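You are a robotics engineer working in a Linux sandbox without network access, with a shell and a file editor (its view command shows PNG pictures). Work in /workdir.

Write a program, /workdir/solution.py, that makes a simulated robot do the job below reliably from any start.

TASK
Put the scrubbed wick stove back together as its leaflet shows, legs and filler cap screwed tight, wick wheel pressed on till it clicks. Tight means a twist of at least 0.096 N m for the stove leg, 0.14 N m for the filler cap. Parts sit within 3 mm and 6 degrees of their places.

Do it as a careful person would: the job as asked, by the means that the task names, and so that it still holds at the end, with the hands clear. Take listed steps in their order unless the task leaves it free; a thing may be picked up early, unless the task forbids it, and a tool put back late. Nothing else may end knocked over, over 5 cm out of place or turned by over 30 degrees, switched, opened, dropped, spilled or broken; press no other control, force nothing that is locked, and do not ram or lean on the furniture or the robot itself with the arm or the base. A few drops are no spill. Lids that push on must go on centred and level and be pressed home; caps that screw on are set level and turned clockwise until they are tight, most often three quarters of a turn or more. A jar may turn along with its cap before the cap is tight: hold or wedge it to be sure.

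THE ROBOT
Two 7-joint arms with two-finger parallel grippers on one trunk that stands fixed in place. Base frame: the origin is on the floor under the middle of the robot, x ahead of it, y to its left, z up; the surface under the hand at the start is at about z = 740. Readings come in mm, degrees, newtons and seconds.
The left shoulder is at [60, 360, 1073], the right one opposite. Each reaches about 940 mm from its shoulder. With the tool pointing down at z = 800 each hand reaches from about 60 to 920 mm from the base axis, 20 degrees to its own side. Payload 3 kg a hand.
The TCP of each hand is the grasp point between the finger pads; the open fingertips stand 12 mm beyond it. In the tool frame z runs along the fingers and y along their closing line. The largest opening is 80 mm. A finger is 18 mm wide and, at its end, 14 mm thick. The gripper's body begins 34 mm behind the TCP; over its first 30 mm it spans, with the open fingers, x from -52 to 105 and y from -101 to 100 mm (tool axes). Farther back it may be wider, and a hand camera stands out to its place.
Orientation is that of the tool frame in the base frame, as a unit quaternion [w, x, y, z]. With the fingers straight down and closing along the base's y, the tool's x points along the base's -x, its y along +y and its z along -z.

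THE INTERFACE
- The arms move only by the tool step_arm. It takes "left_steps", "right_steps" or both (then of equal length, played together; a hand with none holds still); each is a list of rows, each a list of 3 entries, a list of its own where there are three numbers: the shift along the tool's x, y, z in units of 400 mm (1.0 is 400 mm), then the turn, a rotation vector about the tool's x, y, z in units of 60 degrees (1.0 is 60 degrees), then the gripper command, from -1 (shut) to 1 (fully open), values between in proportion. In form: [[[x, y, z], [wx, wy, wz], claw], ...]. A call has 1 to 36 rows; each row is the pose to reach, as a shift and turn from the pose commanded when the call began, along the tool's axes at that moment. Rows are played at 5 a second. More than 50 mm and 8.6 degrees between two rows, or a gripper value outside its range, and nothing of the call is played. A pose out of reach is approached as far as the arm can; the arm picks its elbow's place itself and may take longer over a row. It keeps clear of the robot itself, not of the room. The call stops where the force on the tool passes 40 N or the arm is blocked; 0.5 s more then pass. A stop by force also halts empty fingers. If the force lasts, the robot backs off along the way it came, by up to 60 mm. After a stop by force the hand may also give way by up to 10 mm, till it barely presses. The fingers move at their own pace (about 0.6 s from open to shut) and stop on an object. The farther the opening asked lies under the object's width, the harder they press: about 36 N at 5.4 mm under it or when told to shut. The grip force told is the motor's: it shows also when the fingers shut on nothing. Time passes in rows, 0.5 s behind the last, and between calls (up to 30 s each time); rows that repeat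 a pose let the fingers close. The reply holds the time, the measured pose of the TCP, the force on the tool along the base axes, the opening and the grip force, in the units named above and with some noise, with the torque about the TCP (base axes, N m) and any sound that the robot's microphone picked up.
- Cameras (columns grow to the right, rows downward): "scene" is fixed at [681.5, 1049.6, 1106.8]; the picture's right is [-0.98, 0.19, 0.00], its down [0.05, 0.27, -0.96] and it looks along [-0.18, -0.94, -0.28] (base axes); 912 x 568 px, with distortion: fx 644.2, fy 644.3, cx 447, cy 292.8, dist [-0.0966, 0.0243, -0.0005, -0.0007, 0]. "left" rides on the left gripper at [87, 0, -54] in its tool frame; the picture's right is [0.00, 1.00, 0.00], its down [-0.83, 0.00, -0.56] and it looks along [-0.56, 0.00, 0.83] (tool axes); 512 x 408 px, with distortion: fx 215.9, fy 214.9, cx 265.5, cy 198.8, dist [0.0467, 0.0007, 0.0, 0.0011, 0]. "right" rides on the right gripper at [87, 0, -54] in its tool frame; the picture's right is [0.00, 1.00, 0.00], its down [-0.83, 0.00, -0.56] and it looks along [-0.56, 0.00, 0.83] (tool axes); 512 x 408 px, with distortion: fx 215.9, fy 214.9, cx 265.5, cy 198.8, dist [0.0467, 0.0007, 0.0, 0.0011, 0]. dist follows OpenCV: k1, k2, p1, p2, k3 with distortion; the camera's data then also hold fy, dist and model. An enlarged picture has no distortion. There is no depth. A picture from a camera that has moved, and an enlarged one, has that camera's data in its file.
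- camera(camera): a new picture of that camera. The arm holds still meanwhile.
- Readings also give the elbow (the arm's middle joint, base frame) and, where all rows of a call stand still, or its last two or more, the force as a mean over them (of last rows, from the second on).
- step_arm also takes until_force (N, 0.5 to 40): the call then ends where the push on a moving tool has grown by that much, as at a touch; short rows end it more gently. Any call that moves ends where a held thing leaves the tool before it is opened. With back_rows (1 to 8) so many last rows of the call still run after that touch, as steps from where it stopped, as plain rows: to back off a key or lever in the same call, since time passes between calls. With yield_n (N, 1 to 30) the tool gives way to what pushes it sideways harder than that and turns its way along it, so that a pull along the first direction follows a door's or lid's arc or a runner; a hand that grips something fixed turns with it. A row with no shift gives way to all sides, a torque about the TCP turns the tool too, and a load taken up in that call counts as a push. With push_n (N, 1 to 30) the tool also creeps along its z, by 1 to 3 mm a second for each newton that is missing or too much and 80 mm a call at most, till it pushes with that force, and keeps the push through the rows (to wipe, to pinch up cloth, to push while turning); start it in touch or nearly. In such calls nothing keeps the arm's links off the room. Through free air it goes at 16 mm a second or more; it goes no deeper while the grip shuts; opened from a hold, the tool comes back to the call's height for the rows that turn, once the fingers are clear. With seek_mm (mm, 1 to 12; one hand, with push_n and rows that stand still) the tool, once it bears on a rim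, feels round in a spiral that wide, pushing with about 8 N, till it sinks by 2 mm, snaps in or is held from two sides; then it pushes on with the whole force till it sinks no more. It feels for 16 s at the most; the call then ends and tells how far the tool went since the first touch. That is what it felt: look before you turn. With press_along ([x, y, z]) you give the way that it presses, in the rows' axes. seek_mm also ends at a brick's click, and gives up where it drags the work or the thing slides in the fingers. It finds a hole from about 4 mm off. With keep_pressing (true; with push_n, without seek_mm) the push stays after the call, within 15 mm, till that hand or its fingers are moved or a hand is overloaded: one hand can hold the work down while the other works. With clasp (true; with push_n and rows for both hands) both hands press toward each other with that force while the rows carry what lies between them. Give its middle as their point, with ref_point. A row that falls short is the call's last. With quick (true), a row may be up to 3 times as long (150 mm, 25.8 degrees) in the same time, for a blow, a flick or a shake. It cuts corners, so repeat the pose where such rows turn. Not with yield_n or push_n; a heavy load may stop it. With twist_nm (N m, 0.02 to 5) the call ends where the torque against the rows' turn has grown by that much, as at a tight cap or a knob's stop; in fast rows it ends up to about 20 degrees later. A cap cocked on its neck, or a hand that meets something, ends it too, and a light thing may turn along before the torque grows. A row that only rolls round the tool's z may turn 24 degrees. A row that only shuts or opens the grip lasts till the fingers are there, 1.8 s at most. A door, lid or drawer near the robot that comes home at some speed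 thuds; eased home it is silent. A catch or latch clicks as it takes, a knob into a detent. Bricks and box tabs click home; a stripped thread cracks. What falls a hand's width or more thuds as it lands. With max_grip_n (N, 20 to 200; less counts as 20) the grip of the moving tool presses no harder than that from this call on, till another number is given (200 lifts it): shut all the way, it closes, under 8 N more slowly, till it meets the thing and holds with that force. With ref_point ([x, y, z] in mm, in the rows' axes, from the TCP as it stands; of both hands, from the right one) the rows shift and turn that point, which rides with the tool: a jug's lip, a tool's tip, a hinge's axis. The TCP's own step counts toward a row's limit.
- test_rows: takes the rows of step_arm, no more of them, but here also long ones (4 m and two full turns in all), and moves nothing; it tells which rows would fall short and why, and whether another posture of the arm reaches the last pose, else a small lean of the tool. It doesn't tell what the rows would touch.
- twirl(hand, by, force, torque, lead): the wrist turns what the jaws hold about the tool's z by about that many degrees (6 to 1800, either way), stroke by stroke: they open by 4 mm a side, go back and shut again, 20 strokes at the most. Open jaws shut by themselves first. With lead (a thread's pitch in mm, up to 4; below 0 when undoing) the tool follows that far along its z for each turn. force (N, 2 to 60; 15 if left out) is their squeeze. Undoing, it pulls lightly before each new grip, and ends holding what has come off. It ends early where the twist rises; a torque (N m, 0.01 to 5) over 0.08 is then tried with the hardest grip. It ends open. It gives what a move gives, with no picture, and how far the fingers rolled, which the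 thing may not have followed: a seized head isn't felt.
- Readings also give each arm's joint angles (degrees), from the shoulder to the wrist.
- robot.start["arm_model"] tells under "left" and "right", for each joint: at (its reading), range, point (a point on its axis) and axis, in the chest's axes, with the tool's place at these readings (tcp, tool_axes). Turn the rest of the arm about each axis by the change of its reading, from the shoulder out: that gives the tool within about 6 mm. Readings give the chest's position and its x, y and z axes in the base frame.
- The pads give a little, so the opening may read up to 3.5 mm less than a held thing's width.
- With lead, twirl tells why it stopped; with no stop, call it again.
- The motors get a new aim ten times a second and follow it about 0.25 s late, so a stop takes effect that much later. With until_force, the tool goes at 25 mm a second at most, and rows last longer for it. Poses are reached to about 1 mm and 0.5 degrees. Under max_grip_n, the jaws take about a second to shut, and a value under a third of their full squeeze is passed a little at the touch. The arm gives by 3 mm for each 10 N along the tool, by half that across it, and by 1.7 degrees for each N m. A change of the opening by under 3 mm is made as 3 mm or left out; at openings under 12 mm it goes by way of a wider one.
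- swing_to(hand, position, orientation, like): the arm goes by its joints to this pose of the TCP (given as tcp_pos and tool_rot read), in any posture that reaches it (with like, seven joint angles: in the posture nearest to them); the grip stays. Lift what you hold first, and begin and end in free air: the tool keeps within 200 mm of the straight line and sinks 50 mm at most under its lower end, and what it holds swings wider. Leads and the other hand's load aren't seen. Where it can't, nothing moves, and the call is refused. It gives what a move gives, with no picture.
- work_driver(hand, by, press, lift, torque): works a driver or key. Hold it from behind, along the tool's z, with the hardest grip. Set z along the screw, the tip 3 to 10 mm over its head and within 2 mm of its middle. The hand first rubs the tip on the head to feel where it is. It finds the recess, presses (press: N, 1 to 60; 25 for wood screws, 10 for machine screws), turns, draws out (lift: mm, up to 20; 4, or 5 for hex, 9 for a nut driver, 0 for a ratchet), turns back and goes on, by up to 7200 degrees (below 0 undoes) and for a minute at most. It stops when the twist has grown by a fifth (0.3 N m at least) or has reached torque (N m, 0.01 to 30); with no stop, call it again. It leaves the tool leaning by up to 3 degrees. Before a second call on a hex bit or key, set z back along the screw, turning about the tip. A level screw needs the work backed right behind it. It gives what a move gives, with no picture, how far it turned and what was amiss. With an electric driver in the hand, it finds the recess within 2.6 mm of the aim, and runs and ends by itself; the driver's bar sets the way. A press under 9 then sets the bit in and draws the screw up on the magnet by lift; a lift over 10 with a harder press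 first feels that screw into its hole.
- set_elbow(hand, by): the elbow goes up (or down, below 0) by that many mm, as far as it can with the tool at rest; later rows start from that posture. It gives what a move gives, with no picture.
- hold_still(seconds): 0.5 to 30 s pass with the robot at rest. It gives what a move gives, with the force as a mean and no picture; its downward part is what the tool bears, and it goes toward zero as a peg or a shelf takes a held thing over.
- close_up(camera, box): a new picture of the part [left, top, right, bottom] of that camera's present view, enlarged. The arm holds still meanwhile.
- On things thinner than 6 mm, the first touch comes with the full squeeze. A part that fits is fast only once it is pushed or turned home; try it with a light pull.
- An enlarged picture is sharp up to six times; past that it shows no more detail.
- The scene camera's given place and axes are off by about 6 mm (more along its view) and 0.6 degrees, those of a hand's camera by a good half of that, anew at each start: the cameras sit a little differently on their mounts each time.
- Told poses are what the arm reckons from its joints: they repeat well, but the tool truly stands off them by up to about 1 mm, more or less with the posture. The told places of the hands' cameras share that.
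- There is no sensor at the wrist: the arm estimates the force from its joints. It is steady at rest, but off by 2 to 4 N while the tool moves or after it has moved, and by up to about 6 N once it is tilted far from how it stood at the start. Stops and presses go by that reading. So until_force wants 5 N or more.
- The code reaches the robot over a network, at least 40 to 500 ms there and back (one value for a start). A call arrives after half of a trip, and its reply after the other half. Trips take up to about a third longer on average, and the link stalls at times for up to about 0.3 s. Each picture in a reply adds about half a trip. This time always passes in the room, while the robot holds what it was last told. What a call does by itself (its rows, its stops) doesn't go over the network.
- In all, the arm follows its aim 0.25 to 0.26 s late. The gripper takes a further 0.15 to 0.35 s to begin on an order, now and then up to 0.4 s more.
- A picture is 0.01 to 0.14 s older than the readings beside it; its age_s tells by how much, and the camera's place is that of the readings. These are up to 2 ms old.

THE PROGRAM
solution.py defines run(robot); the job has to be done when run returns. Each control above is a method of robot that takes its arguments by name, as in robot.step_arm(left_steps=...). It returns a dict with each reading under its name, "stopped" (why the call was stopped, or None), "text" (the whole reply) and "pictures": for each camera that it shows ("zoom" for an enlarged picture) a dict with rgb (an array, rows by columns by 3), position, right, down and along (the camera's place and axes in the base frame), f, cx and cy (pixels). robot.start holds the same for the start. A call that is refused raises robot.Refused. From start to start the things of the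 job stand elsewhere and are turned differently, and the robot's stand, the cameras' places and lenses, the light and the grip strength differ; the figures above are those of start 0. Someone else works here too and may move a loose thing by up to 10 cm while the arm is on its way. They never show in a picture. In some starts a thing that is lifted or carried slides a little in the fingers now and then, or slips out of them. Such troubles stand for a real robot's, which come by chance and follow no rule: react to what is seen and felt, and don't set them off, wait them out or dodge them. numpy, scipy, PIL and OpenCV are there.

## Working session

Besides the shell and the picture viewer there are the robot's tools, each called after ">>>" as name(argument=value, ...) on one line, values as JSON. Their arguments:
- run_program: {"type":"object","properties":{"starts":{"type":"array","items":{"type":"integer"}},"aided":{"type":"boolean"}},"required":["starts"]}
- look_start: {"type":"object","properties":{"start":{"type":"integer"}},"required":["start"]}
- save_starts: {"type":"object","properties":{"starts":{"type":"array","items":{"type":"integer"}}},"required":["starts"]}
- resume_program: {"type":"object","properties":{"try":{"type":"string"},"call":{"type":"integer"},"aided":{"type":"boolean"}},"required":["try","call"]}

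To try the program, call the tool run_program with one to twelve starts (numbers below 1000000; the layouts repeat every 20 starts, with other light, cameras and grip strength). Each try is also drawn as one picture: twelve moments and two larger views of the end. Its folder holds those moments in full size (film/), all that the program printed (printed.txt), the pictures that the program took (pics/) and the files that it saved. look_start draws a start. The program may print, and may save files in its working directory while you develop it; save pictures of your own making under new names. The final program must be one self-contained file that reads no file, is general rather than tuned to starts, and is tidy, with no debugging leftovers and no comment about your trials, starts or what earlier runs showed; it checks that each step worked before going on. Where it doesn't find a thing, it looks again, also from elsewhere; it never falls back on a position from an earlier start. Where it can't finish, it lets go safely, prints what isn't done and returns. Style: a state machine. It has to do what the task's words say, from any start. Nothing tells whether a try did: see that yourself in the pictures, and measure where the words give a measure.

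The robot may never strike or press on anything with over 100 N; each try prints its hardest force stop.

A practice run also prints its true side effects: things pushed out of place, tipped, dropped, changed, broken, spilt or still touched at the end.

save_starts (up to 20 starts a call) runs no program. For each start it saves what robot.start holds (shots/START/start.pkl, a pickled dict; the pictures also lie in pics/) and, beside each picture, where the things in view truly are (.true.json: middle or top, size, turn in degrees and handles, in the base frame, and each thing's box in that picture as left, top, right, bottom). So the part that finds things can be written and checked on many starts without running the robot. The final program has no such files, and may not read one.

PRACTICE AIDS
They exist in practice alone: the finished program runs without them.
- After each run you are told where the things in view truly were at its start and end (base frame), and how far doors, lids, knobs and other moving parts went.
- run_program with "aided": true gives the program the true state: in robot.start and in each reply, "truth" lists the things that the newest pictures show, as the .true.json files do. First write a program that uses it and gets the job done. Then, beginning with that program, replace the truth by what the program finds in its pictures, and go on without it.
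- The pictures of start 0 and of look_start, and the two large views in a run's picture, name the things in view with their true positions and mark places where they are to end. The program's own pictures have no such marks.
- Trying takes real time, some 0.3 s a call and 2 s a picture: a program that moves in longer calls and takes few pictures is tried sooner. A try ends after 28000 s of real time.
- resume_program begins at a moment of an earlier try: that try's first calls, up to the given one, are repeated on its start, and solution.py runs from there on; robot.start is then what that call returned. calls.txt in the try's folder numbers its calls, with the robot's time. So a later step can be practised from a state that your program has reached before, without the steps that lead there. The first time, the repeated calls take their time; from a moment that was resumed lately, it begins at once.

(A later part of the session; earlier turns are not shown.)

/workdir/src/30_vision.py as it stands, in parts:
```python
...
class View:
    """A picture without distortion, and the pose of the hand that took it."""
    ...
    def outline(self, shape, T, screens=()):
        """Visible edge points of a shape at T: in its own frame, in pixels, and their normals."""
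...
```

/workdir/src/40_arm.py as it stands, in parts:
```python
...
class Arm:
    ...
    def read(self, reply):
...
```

>>> run_program(starts=[11,12,13,14,15,16,17,18,19])

```text
start 11: the program ran to its end; ended at 59 s after 33 calls; force stops 0; side effects: none; picture: runs/009_start11/film.png
truly, at the start (base frame, mm): brass wick holder middle [343.0, 332.0, 770.0], turned 155.0 degrees; brass wick holder middle [344.0, 240.0, 770.0], turned -59.0 degrees; brass wick holder middle [364.0, 202.0, 770.0], turned 31.0 degrees; brass wick holder middle [454.0, 195.0, 770.0], turned 54.0 degrees; brass wick holder middle [439.0, 271.0, 770.0], turned -50.0 degrees; brass wick holder middle [319.0, 147.0, 746.0], turned 91.0 degrees; wick trough middle [425.0, -205.0, 762.0], turned -90.0 degrees; narrow flame sleeve middle [612.0, -35.0, 785.0], turned -13.0 degrees; wide flame sleeve middle [691.0, 171.0, 786.0], turned -6.0 degrees; chimney jacket middle [571.0, -196.0, 798.0], turned 85.0 degrees; flame spreader middle [422.0, -327.0, 762.0], turned -62.0 degrees; stove top plate middle [579.0, 372.0, 757.0], turned 92.0 degrees; pot stand middle [582.0, -401.0, 766.0], turned 85.0 degrees; fuel strainer middle [350.0, -410.0, 761.0], turned -15.0 degrees; stove leg middle [395.0, 300.0, 823.0], turned -90.0 degrees; stove leg middle [395.0, 350.0, 823.0], turned -90.0 degrees
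truly, at the end (base frame, mm): brass wick holder middle [343.0, 332.0, 770.0], turned 155.0 degrees; brass wick holder middle [344.0, 240.0, 770.0], turned -59.0 degrees; brass wick holder middle [364.0, 202.0, 770.0], turned 31.0 degrees; brass wick holder middle [454.0, 195.0, 770.0], turned 54.0 degrees; brass wick holder middle [439.0, 271.0, 770.0], turned -50.0 degrees; brass wick holder middle [319.0, 147.0, 746.0], turned 91.0 degrees; wick trough middle [425.0, -205.0, 762.0], turned -90.0 degrees; narrow flame sleeve middle [612.0, -35.0, 785.0], turned -13.0 degrees; wide flame sleeve middle [691.0, 171.0, 786.0], turned -6.0 degrees; chimney jacket middle [571.0, -196.0, 798.0], turned 85.0 degrees; flame spreader middle [422.0, -327.0, 762.0], turned -62.0 degrees; stove top plate middle [579.0, 372.0, 757.0], turned 92.0 degrees; pot stand middle [582.0, -401.0, 766.0], turned 85.0 degrees; fuel strainer middle [350.0, -410.0, 761.0], turned -15.0 degrees; stove leg middle [395.0, 300.0, 823.0], turned -90.0 degrees; stove leg middle [395.0, 350.0, 823.0], turned -90.0 degrees
rough [469.82289903  -3.41736628 802.        ]
dict_keys(['stopped', 'text', '1.04 times; it has an f, cx and cy of its own', 'pictures'])
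left [455.69  -5.08 750.61] 0.2 [-1.9 -1.1  2. ] [-0.1   0.24  0.12] [np.float32(0.76), np.float32(1.0), np.float32(0.97), np.float32(1.0)]
right [455.29  -4.92 749.95] -0.15 [-1.6  3.4 -4.8] [-0.04 -0.28 -0.05] [np.float32(1.0), np.float32(0.98), np.float32(0.98), np.float32(1.0)]

start 12: the program ran to its end; ended at 50 s after 33 calls; force stops 0; side effects: none; picture: runs/009_start12/film.png
truly, at the start (base frame, mm): brass wick holder middle [395.0, 263.0, 770.0], turned 60.0 degrees; brass wick holder middle [405.0, 331.0, 770.0], turned 39.0 degrees; brass wick holder middle [498.0, 245.0, 770.0], turned -26.0 degrees; brass wick holder middle [405.0, 158.0, 770.0], turned 117.0 degrees; brass wick holder middle [507.0, 170.0, 770.0], turned -128.0 degrees; brass wick holder middle [463.0, 238.0, 770.0], turned -168.0 degrees; wick trough middle [475.0, -205.0, 762.0], turned -90.0 degrees; narrow flame sleeve middle [727.0, -34.0, 785.0], turned 116.0 degrees; wide flame sleeve middle [729.0, 125.0, 786.0], turned 67.0 degrees; chimney jacket middle [675.0, -150.0, 798.0], turned -90.0 degrees; flame spreader middle [383.0, -330.0, 760.0], turned 36.0 degrees; stove top plate middle [632.0, 317.0, 757.0], turned -90.0 degrees; pot stand middle [686.0, -406.0, 766.0], turned 27.0 degrees; fuel strainer middle [385.0, -464.0, 750.0], turned 0.0 degrees; stove leg middle [445.0, 300.0, 823.0], turned -90.0 degrees; stove leg middle [445.0, 350.0, 823.0], turned -90.0 degrees
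truly, at the end (base frame, mm): brass wick holder middle [395.0, 263.0, 770.0], turned 60.0 degrees; brass wick holder middle [405.0, 331.0, 770.0], turned 39.0 degrees; brass wick holder middle [498.0, 245.0, 770.0], turned -26.0 degrees; brass wick holder middle [405.0, 158.0, 770.0], turned 117.0 degrees; brass wick holder middle [507.0, 170.0, 770.0], turned -128.0 degrees; brass wick holder middle [463.0, 238.0, 770.0], turned -168.0 degrees; wick trough middle [475.0, -205.0, 762.0], turned -90.0 degrees; narrow flame sleeve middle [727.0, -34.0, 785.0], turned 116.0 degrees; wide flame sleeve middle [729.0, 125.0, 786.0], turned 67.0 degrees; chimney jacket middle [675.0, -150.0, 798.0], turned -90.0 degrees; flame spreader middle [383.0, -330.0, 760.0], turned 36.0 degrees; stove top plate middle [632.0, 317.0, 757.0], turned -90.0 degrees; pot stand middle [686.0, -406.0, 766.0], turned 27.0 degrees; fuel strainer middle [385.0, -464.0, 750.0], turned 0.0 degrees; stove leg middle [445.0, 300.0, 823.0], turned -90.0 degrees; stove leg middle [445.0, 350.0, 823.0], turned -90.0 degrees
rough [501.04447629  -6.69989466 802.        ]
dict_keys(['stopped', 'text', '1.04 times; it has an f, cx and cy of its own', 'pictures'])
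left [504.93  -4.96 749.89] -0.19 [ 2.  -0.4  4.2] [-0.26 -0.02 -0.08] [np.float32(1.0), np.float32(0.99), np.float32(0.99), np.float32(1.0)]
right [504.66  -5.2  748.95] 0.06 [ 6.5 -0.3  1.1] [-0.11  0.02 -0.21] [np.float32(1.0), np.float32(0.97), np.float32(0.96), np.float32(1.0)]

start 13: the program ran to its end; ended at 46 s after 33 calls; force stops 0; side effects: none; picture: runs/009_start13/film.png
truly, at the start (base frame, mm): brass wick holder middle [491.0, 156.0, 770.0], turned -34.0 degrees; brass wick holder middle [479.0, 314.0, 770.0], turned 43.0 degrees; brass wick holder middle [425.0, 335.0, 770.0], turned 83.0 degrees; brass wick holder middle [363.0, 331.0, 770.0], turned -108.0 degrees; brass wick holder middle [447.0, 130.0, 770.0], turned 19.0 degrees; brass wick holder middle [461.0, 214.0, 770.0], turned 104.0 degrees; wick trough middle [425.0, -205.0, 762.0], turned -90.0 degrees; narrow flame sleeve middle [651.0, 17.0, 785.0], turned 160.0 degrees; wide flame sleeve middle [628.0, 123.0, 786.0], turned -90.0 degrees; chimney jacket middle [625.0, -150.0, 798.0], turned -90.0 degrees; flame spreader middle [333.0, -342.0, 760.0], turned 104.0 degrees; stove top plate middle [617.0, 329.0, 757.0], turned -94.0 degrees; pot stand middle [660.0, -380.0, 766.0], turned -177.0 degrees; fuel strainer middle [341.0, -409.0, 761.0], turned -67.0 degrees; stove leg middle [395.0, 300.0, 823.0], turned -90.0 degrees; stove leg middle [395.0, 350.0, 823.0], turned -90.0 degrees
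truly, at the end (base frame, mm): brass wick holder middle [491.0, 156.0, 770.0], turned -34.0 degrees; brass wick holder middle [479.0, 314.0, 770.0], turned 43.0 degrees; brass wick holder middle [425.0, 335.0, 770.0], turned 83.0 degrees; brass wick holder middle [363.0, 331.0, 770.0], turned -108.0 degrees; brass wick holder middle [447.0, 130.0, 770.0], turned 19.0 degrees; brass wick holder middle [461.0, 214.0, 770.0], turned 104.0 degrees; wick trough middle [425.0, -205.0, 762.0], turned -90.0 degrees; narrow flame sleeve middle [651.0, 17.0, 785.0], turned 160.0 degrees; wide flame sleeve middle [628.0, 123.0, 786.0], turned -90.0 degrees; chimney jacket middle [625.0, -150.0, 798.0], turned -90.0 degrees; flame spreader middle [333.0, -342.0, 760.0], turned 104.0 degrees; stove top plate middle [617.0, 329.0, 757.0], turned -94.0 degrees; pot stand middle [660.0, -380.0, 766.0], turned -177.0 degrees; fuel strainer middle [341.0, -409.0, 761.0], turned -67.0 degrees; stove leg middle [395.0, 300.0, 823.0], turned -90.0 degrees; stove leg middle [395.0, 350.0, 823.0], turned -90.0 degrees
rough [455.85519307  -3.83793365 802.        ]
dict_keys(['stopped', 'text', '1.04 times; it has an f, cx and cy of its own', 'pictures'])
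left [454.78  -5.35 750.24] 0.12 [ 0.3 -0.9 -5.9] [-0.19  0.22 -0.02] [np.float32(1.0), np.float32(1.0), np.float32(0.99), np.float32(1.0)]
right [454.96  -4.94 749.71] 0.07 [ 0.7  0.5 -4.5] [-0.04 -0.24  0.  ] [np.float32(1.0), np.float32(0.98), np.float32(0.99), np.float32(1.0)]

start 14: the program ran to its end; ended at 52 s after 33 calls; force stops 0; side effects: none; picture: runs/009_start14/film.png
truly, at the start (base frame, mm): brass wick holder middle [430.0, 164.0, 760.0], turned 21.0 degrees; brass wick holder middle [484.0, 317.0, 770.0], turned 7.0 degrees; brass wick holder middle [578.0, 240.0, 770.0], turned -119.0 degrees; brass wick holder middle [569.0, 210.0, 770.0], turned -32.0 degrees; brass wick holder middle [526.0, 491.0, 760.0], turned -25.0 degrees; brass wick holder middle [533.0, 393.0, 770.0], turned -76.0 degrees; wick trough middle [525.0, -155.0, 762.0], turned -90.0 degrees; narrow flame sleeve middle [796.0, 72.0, 785.0], turned -132.0 degrees; wide flame sleeve middle [728.0, 173.0, 786.0], turned -90.0 degrees; chimney jacket middle [725.0, -100.0, 798.0], turned -90.0 degrees; flame spreader middle [447.0, -284.0, 762.0], turned 119.0 degrees; stove top plate middle [720.0, 436.0, 757.0], turned 129.0 degrees; pot stand middle [693.0, -329.0, 766.0], turned 94.0 degrees; fuel strainer middle [447.0, -384.0, 761.0], turned 58.0 degrees; stove leg middle [495.0, 350.0, 823.0], turned -90.0 degrees; stove leg middle [495.0, 400.0, 823.0], turned -90.0 degrees
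truly, at the end (base frame, mm): brass wick holder middle [430.0, 164.0, 760.0], turned 21.0 degrees; brass wick holder middle [484.0, 317.0, 770.0], turned 7.0 degrees; brass wick holder middle [578.0, 240.0, 770.0], turned -119.0 degrees; brass wick holder middle [569.0, 210.0, 770.0], turned -32.0 degrees; brass wick holder middle [526.0, 491.0, 760.0], turned -25.0 degrees; brass wick holder middle [533.0, 393.0, 770.0], turned -76.0 degrees; wick trough middle [525.0, -155.0, 762.0], turned -90.0 degrees; narrow flame sleeve middle [796.0, 72.0, 785.0], turned -132.0 degrees; wide flame sleeve middle [728.0, 173.0, 786.0], turned -90.0 degrees; chimney jacket middle [725.0, -100.0, 798.0], turned -90.0 degrees; flame spreader middle [447.0, -284.0, 762.0], turned 119.0 degrees; stove top plate middle [720.0, 436.0, 757.0], turned 129.0 degrees; pot stand middle [693.0, -329.0, 766.0], turned 94.0 degrees; fuel strainer middle [447.0, -384.0, 761.0], turned 58.0 degrees; stove leg middle [495.0, 350.0, 823.0], turned -90.0 degrees; stove leg middle [495.0, 400.0, 823.0], turned -90.0 degrees
rough [548.20082374  44.07478528 802.        ]
dict_keys(['stopped', 'text', '1.04 times; it has an f, cx and cy of its own', 'pictures'])
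left [553.66  44.37 749.53] 0.15 [0.2 2.9 4.2] [-0.33  0.14  0.16] [np.float32(1.0), np.float32(0.99), np.float32(0.83), np.float32(1.0)]
right [555.1   44.86 749.54] -0.18 [-0.7  0.5  2.9] [-0.12  0.2   0.11] [np.float32(1.0), np.float32(1.0), np.float32(0.96), np.float32(1.0)]

start 15: the program ran to its end; ended at 48 s after 33 calls; force stops 0; side effects: none; picture: runs/009_start15/film.png
truly, at the start (base frame, mm): brass wick holder middle [497.0, 180.0, 770.0], turned 166.0 degrees; brass wick holder middle [458.0, 71.0, 770.0], turned 139.0 degrees; brass wick holder middle [352.0, 216.0, 770.0], turned -56.0 degrees; brass wick holder middle [539.0, 125.0, 770.0], turned 74.0 degrees; brass wick holder middle [365.0, 358.0, 770.0], turned -11.0 degrees; brass wick holder middle [425.0, 344.0, 770.0], turned 164.0 degrees; wick trough middle [478.0, -301.0, 762.0], turned 10.0 degrees; narrow flame sleeve middle [617.0, -75.0, 785.0], turned -40.0 degrees; wide flame sleeve middle [637.0, 92.0, 786.0], turned 93.0 degrees; chimney jacket middle [625.0, -200.0, 798.0], turned -90.0 degrees; flame spreader middle [324.0, -382.0, 758.0], turned 89.0 degrees; stove top plate middle [665.0, 319.0, 757.0], turned -155.0 degrees; pot stand middle [667.0, -441.0, 766.0], turned 175.0 degrees; fuel strainer middle [489.0, -406.0, 761.0], turned -98.0 degrees; stove leg middle [395.0, 250.0, 823.0], turned -90.0 degrees; stove leg middle [395.0, 300.0, 823.0], turned -90.0 degrees
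truly, at the end (base frame, mm): brass wick holder middle [497.0, 180.0, 770.0], turned 166.0 degrees; brass wick holder middle [458.0, 71.0, 770.0], turned 139.0 degrees; brass wick holder middle [352.0, 216.0, 770.0], turned -56.0 degrees; brass wick holder middle [539.0, 125.0, 770.0], turned 74.0 degrees; brass wick holder middle [365.0, 358.0, 770.0], turned -11.0 degrees; brass wick holder middle [425.0, 344.0, 770.0], turned 164.0 degrees; wick trough middle [478.0, -301.0, 762.0], turned 10.0 degrees; narrow flame sleeve middle [617.0, -75.0, 785.0], turned -40.0 degrees; wide flame sleeve middle [637.0, 92.0, 786.0], turned 93.0 degrees; chimney jacket middle [625.0, -200.0, 798.0], turned -90.0 degrees; flame spreader middle [324.0, -382.0, 758.0], turned 89.0 degrees; stove top plate middle [665.0, 319.0, 757.0], turned -155.0 degrees; pot stand middle [667.0, -441.0, 766.0], turned 175.0 degrees; fuel strainer middle [489.0, -406.0, 761.0], turned -98.0 degrees; stove leg middle [395.0, 250.0, 823.0], turned -90.0 degrees; stove leg middle [395.0, 300.0, 823.0], turned -90.0 degrees
rough [453.17256859 -27.80910175 802.        ]
dict_keys(['stopped', 'text', '1.04 times; it has an f, cx and cy of its own', 'pictures'])
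left [454.36 -55.13 749.13] 119.84 [-0.3  3.1 -0.3] [-0.09 -0.12 -0.01] [np.float32(0.87), np.float32(0.89), np.float32(0.87), np.float32(0.87)]
right [454.87 -55.12 749.51] -0.23 [-1.   3.   3.9] [-0.11 -0.23 -0.06] [np.float32(1.0), np.float32(1.0), np.float32(0.98), np.float32(1.0)]

start 16: the program ran to its end; ended at 66 s after 33 calls; force stops 0; side effects: none; picture: runs/009_start16/film.png
truly, at the start (base frame, mm): brass wick holder middle [462.0, 324.0, 770.0], turned 93.0 degrees; brass wick holder middle [446.0, 119.0, 770.0], turned 52.0 degrees; brass wick holder middle [443.0, 351.0, 770.0], turned 168.0 degrees; brass wick holder middle [538.0, 242.0, 770.0], turned -93.0 degrees; brass wick holder middle [419.0, 259.0, 746.0], turned -79.0 degrees; brass wick holder middle [506.0, 83.0, 770.0], turned 15.0 degrees; wick trough middle [525.0, -255.0, 762.0], turned -90.0 degrees; narrow flame sleeve middle [756.0, -87.0, 785.0], turned -80.0 degrees; wide flame sleeve middle [783.0, 63.0, 786.0], turned -111.0 degrees; chimney jacket middle [725.0, -200.0, 798.0], turned -90.0 degrees; flame spreader middle [560.0, -406.0, 762.0], turned -89.0 degrees; stove top plate middle [685.0, 309.0, 757.0], turned -83.0 degrees; pot stand middle [776.0, -408.0, 766.0], turned -89.0 degrees; fuel strainer middle [600.0, -505.0, 751.0], turned 68.0 degrees; stove leg middle [495.0, 250.0, 823.0], turned -90.0 degrees; stove leg middle [495.0, 300.0, 823.0], turned -90.0 degrees
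truly, at the end (base frame, mm): brass wick holder middle [462.0, 324.0, 770.0], turned 93.0 degrees; brass wick holder middle [446.0, 119.0, 770.0], turned 52.0 degrees; brass wick holder middle [443.0, 351.0, 770.0], turned 168.0 degrees; brass wick holder middle [538.0, 242.0, 770.0], turned -93.0 degrees; brass wick holder middle [419.0, 259.0, 746.0], turned -79.0 degrees; brass wick holder middle [506.0, 83.0, 770.0], turned 15.0 degrees; wick trough middle [525.0, -255.0, 762.0], turned -90.0 degrees; narrow flame sleeve middle [756.0, -87.0, 785.0], turned -80.0 degrees; wide flame sleeve middle [783.0, 63.0, 786.0], turned -111.0 degrees; chimney jacket middle [725.0, -200.0, 798.0], turned -90.0 degrees; flame spreader middle [560.0, -406.0, 762.0], turned -89.0 degrees; stove top plate middle [685.0, 309.0, 757.0], turned -83.0 degrees; pot stand middle [776.0, -408.0, 766.0], turned -89.0 degrees; fuel strainer middle [600.0, -505.0, 751.0], turned 68.0 degrees; stove leg middle [495.0, 250.0, 823.0], turned -90.0 degrees; stove leg middle [495.0, 300.0, 823.0], turned -90.0 degrees
rough [557.4356386  -45.50791595 802.        ]
dict_keys(['stopped', 'text', '1.04 times; it has an f, cx and cy of its own', 'pictures'])
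left [555.17 -54.92 749.97] -0.07 [-1.9 -3.  -2.1] [-0.02  0.12 -0.09] [np.float32(1.0), np.float32(0.99), np.float32(0.97), np.float32(1.0)]
right [555.17 -54.42 749.49] 0.13 [-0.5  0.4 -2.8] [ 0.12 -0.07 -0.02] [np.float32(1.0), np.float32(0.98), np.float32(0.98), np.float32(1.0)]

start 17: the program ran to its end; ended at 52 s after 33 calls; force stops 0; side effects: none; picture: runs/009_start17/film.png
truly, at the start (base frame, mm): brass wick holder middle [513.0, 372.0, 770.0], turned -3.0 degrees; brass wick holder middle [604.0, 275.0, 770.0], turned -16.0 degrees; brass wick holder middle [586.0, 414.0, 770.0], turned -122.0 degrees; brass wick holder middle [513.0, 187.0, 770.0], turned 121.0 degrees; brass wick holder middle [546.0, 133.0, 770.0], turned 178.0 degrees; brass wick holder middle [588.0, 382.0, 770.0], turned -16.0 degrees; wick trough middle [524.0, -190.0, 762.0], turned 1.0 degrees; narrow flame sleeve middle [772.0, -21.0, 785.0], turned 20.0 degrees; wide flame sleeve middle [778.0, 123.0, 786.0], turned -90.0 degrees; chimney jacket middle [775.0, -150.0, 798.0], turned -90.0 degrees; flame spreader middle [545.0, -330.0, 762.0], turned -90.0 degrees; stove top plate middle [763.0, 401.0, 757.0], turned -19.0 degrees; pot stand middle [759.0, -368.0, 766.0], turned 119.0 degrees; fuel strainer middle [596.0, -439.0, 761.0], turned -172.0 degrees; stove leg middle [545.0, 300.0, 823.0], turned -90.0 degrees; stove leg middle [545.0, 350.0, 823.0], turned -90.0 degrees
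truly, at the end (base frame, mm): brass wick holder middle [513.0, 372.0, 770.0], turned -3.0 degrees; brass wick holder middle [604.0, 275.0, 770.0], turned -16.0 degrees; brass wick holder middle [586.0, 414.0, 770.0], turned -122.0 degrees; brass wick holder middle [513.0, 187.0, 770.0], turned 121.0 degrees; brass wick holder middle [546.0, 133.0, 770.0], turned 178.0 degrees; brass wick holder middle [588.0, 382.0, 770.0], turned -16.0 degrees; wick trough middle [524.0, -190.0, 762.0], turned 1.0 degrees; narrow flame sleeve middle [772.0, -21.0, 785.0], turned 20.0 degrees; wide flame sleeve middle [778.0, 123.0, 786.0], turned -90.0 degrees; chimney jacket middle [775.0, -150.0, 798.0], turned -90.0 degrees; flame spreader middle [545.0, -330.0, 762.0], turned -90.0 degrees; stove top plate middle [763.0, 401.0, 757.0], turned -19.0 degrees; pot stand middle [759.0, -368.0, 766.0], turned 119.0 degrees; fuel strainer middle [596.0, -439.0, 761.0], turned -172.0 degrees; stove leg middle [545.0, 300.0, 823.0], turned -90.0 degrees; stove leg middle [545.0, 350.0, 823.0], turned -90.0 degrees
rough [606.92755367  -2.83003546 802.        ]
dict_keys(['stopped', 'text', '1.04 times; it has an f, cx and cy of its own', 'pictures'])
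left [605.41  -5.01 750.33] 0.11 [ 1.2 -0.  -2.3] [ 0.25 -0.25 -0.19] [np.float32(1.0), np.float32(0.99), np.float32(0.98), np.float32(1.0)]
right [604.88  -4.61 749.57] 0.05 [ 2.  -2.3  7.8] [ 0.06 -0.35 -0.04] [np.float32(0.96), np.float32(0.99), np.float32(0.98), np.float32(1.0)]

start 18: the program ran to its end; ended at 46 s after 33 calls; force stops 0; side effects: none; picture: runs/009_start18/film.png
truly, at the start (base frame, mm): brass wick holder middle [401.0, 317.0, 770.0], turned 86.0 degrees; brass wick holder middle [507.0, 188.0, 770.0], turned -65.0 degrees; brass wick holder middle [397.0, 153.0, 770.0], turned 111.0 degrees; brass wick holder middle [369.0, 269.0, 746.0], turned -87.0 degrees; brass wick holder middle [587.0, 164.0, 770.0], turned -21.0 degrees; brass wick holder middle [462.0, 214.0, 770.0], turned 1.0 degrees; wick trough middle [448.0, -214.0, 762.0], turned -7.0 degrees; narrow flame sleeve middle [730.0, 9.0, 785.0], turned 56.0 degrees; wide flame sleeve middle [678.0, 123.0, 786.0], turned -90.0 degrees; chimney jacket middle [675.0, -150.0, 798.0], turned -90.0 degrees; flame spreader middle [445.0, -330.0, 762.0], turned -90.0 degrees; stove top plate middle [632.0, 317.0, 757.0], turned -90.0 degrees; pot stand middle [670.0, -427.0, 766.0], turned 38.0 degrees; fuel strainer middle [493.0, -391.0, 761.0], turned -97.0 degrees; stove leg middle [445.0, 300.0, 823.0], turned -90.0 degrees; stove leg middle [445.0, 350.0, 823.0], turned -90.0 degrees
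truly, at the end (base frame, mm): brass wick holder middle [401.0, 317.0, 770.0], turned 86.0 degrees; brass wick holder middle [507.0, 188.0, 770.0], turned -65.0 degrees; brass wick holder middle [397.0, 153.0, 770.0], turned 111.0 degrees; brass wick holder middle [369.0, 269.0, 746.0], turned -87.0 degrees; brass wick holder middle [587.0, 164.0, 770.0], turned -21.0 degrees; brass wick holder middle [462.0, 214.0, 770.0], turned 1.0 degrees; wick trough middle [448.0, -214.0, 762.0], turned -7.0 degrees; narrow flame sleeve middle [730.0, 9.0, 785.0], turned 56.0 degrees; wide flame sleeve middle [678.0, 123.0, 786.0], turned -90.0 degrees; chimney jacket middle [675.0, -150.0, 798.0], turned -90.0 degrees; flame spreader middle [445.0, -330.0, 762.0], turned -90.0 degrees; stove top plate middle [632.0, 317.0, 757.0], turned -90.0 degrees; pot stand middle [670.0, -427.0, 766.0], turned 38.0 degrees; fuel strainer middle [493.0, -391.0, 761.0], turned -97.0 degrees; stove leg middle [445.0, 300.0, 823.0], turned -90.0 degrees; stove leg middle [445.0, 350.0, 823.0], turned -90.0 degrees
rough [505.51321595   2.3321394  802.        ]
dict_keys(['stopped', 'text', '1.04 times; it has an f, cx and cy of its own', 'pictures'])
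left [505.11  -5.28 748.88] 0.3 [-5.1 -1.2 -5.6] [-0.29  0.03  0.21] [np.float32(1.0), np.float32(0.98), np.float32(0.97), np.float32(1.0)]
right [505.26  -5.03 750.01] 0.05 [ 3.7 -0.  -6.7] [-0.13  0.22  0.1 ] [np.float32(1.0), np.float32(0.99), np.float32(0.99), np.float32(1.0)]

start 19: the program ran to its end; ended at 55 s after 33 calls; force stops 0; side effects: none; picture: runs/009_start19/film.png
truly, at the start (base frame, mm): brass wick holder middle [359.0, 231.0, 770.0], turned 174.0 degrees; brass wick holder middle [333.0, 98.0, 760.0], turned -55.0 degrees; brass wick holder middle [359.0, 259.0, 770.0], turned 10.0 degrees; brass wick holder middle [317.0, 382.0, 746.0], turned -89.0 degrees; brass wick holder middle [444.0, 261.0, 770.0], turned -45.0 degrees; brass wick holder middle [496.0, 115.0, 770.0], turned 96.0 degrees; wick trough middle [425.0, -255.0, 762.0], turned -90.0 degrees; narrow flame sleeve middle [697.0, -54.0, 785.0], turned -139.0 degrees; wide flame sleeve middle [628.0, 73.0, 786.0], turned -90.0 degrees; chimney jacket middle [651.0, -201.0, 798.0], turned -157.0 degrees; flame spreader middle [363.0, -392.0, 762.0], turned 67.0 degrees; stove top plate middle [636.0, 340.0, 757.0], turned -68.0 degrees; pot stand middle [661.0, -457.0, 765.0], turned -116.0 degrees; fuel strainer middle [406.0, -505.0, 751.0], turned 157.0 degrees; stove leg middle [395.0, 250.0, 823.0], turned -90.0 degrees; stove leg middle [395.0, 300.0, 823.0], turned -90.0 degrees
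truly, at the end (base frame, mm): brass wick holder middle [359.0, 231.0, 770.0], turned 174.0 degrees; brass wick holder middle [333.0, 98.0, 760.0], turned -55.0 degrees; brass wick holder middle [359.0, 259.0, 770.0], turned 10.0 degrees; brass wick holder middle [317.0, 382.0, 746.0], turned -89.0 degrees; brass wick holder middle [444.0, 261.0, 770.0], turned -45.0 degrees; brass wick holder middle [496.0, 115.0, 770.0], turned 96.0 degrees; wick trough middle [425.0, -255.0, 762.0], turned -90.0 degrees; narrow flame sleeve middle [697.0, -54.0, 785.0], turned -139.0 degrees; wide flame sleeve middle [628.0, 73.0, 786.0], turned -90.0 degrees; chimney jacket middle [651.0, -201.0, 798.0], turned -157.0 degrees; flame spreader middle [363.0, -392.0, 762.0], turned 67.0 degrees; stove top plate middle [636.0, 340.0, 757.0], turned -68.0 degrees; pot stand middle [661.0, -457.0, 765.0], turned -116.0 degrees; fuel strainer middle [406.0, -505.0, 751.0], turned 157.0 degrees; stove leg middle [395.0, 250.0, 823.0], turned -90.0 degrees; stove leg middle [395.0, 300.0, 823.0], turned -90.0 degrees
rough [463.44468799 -30.41817783 802.        ]
dict_keys(['stopped', 'text', '1.04 times; it has an f, cx and cy of its own', 'pictures'])
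left [455.26 -54.53 750.41] 0.1 [-0.8  2.8 -1.4] [-0.07 -0.29 -0.05] [np.float32(1.0), np.float32(0.99), np.float32(0.99), np.float32(1.0)]
right [454.99 -54.69 750.5 ] -0.03 [ 0.9 -0.2  7.6] [-0.05  0.04 -0.14] [np.float32(1.0), np.float32(1.0), np.float32(0.97), np.float32(1.0)]
```

```bash
cd /workdir; mkdir -p dev/sv; for d in runs/007_* runs/008_* runs/009_*; do s=${d##*start}; [ -f $d/data.pkl ] && cp $d/data.pkl dev/sv/$s.pkl; done; ls dev/sv | tr '\n' ' '
cat > dev/lib.py <<'E'
import glob,pickle,json,sys,time
from PIL import Image
for f in sorted(glob.glob('/workdir/src/*.py')): exec(compile(open(f).read(),f,'exec'))
np.set_printoptions(precision=2,suppress=True,linewidth=170)
def mkview(d): return View(d,d['tool'],d['mount'],d['opening'])
def load(s):
    D=pickle.load(open(f'/workdir/dev/sv/{s}.pkl','rb'))
    return {k:[mkview(d) for d in x] if isinstance(x,list) else x for k,x in D.items()}
def truth(s): return json.load(open(f'/workdir/shots/{s}/pics/000_scene.true.json'))['things']
def grid(ims,cols,out='/tmp/m.png',sc=1):
    ims=[cv2.resize(np.ascontiguousarray(i),None,fx=sc,fy=sc,interpolation=cv2.INTER_AREA if sc<1 else cv2.INTER_CUBIC) for i in ims]
    h=max(i.shape[0] for i in ims); w=max(i.shape[1] for i in ims)
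    W=np.zeros((h*((len(ims)+cols-1)//cols),w*min(cols,len(ims)),3),np.uint8)
    for k,i in enumerate(ims):
        if i.ndim==2: i=np.dstack([i]*3)
        W[(k//cols)*h:(k//cols)*h+i.shape[0],(k%cols)*w:(k%cols)*w+i.shape[1]]=i
    Image.fromarray(W).save(out)
def overlay(v,items,im=None):
    im=v.rgb.copy() if im is None else im
    for shape,T in items:
        for u in v.outline(shape,T)[1]: cv2.circle(im,(int(u[0]*8),int(u[1]*8)),5,(255,0,255),-1,cv2.LINE_AA,3)
    return im
E
cat > dev/t9.py <<'E'
exec(open('/workdir/dev/lib.py').read())
ims=[]
for s in (5,8,13):
    D=load(s); ims+=[v.rgb for v in D['surveyright'][::-1]+D['surveyleft']]
grid(ims,4,sc=.9)
E
python3 dev/t9.py
```

```text
0.pkl 10.pkl 11.pkl 12.pkl 13.pkl 14.pkl 15.pkl 16.pkl 17.pkl 18.pkl 19.pkl 2.pkl 3.pkl 4.pkl 5.pkl 6.pkl 7.pkl 8.pkl 9.pkl 
```

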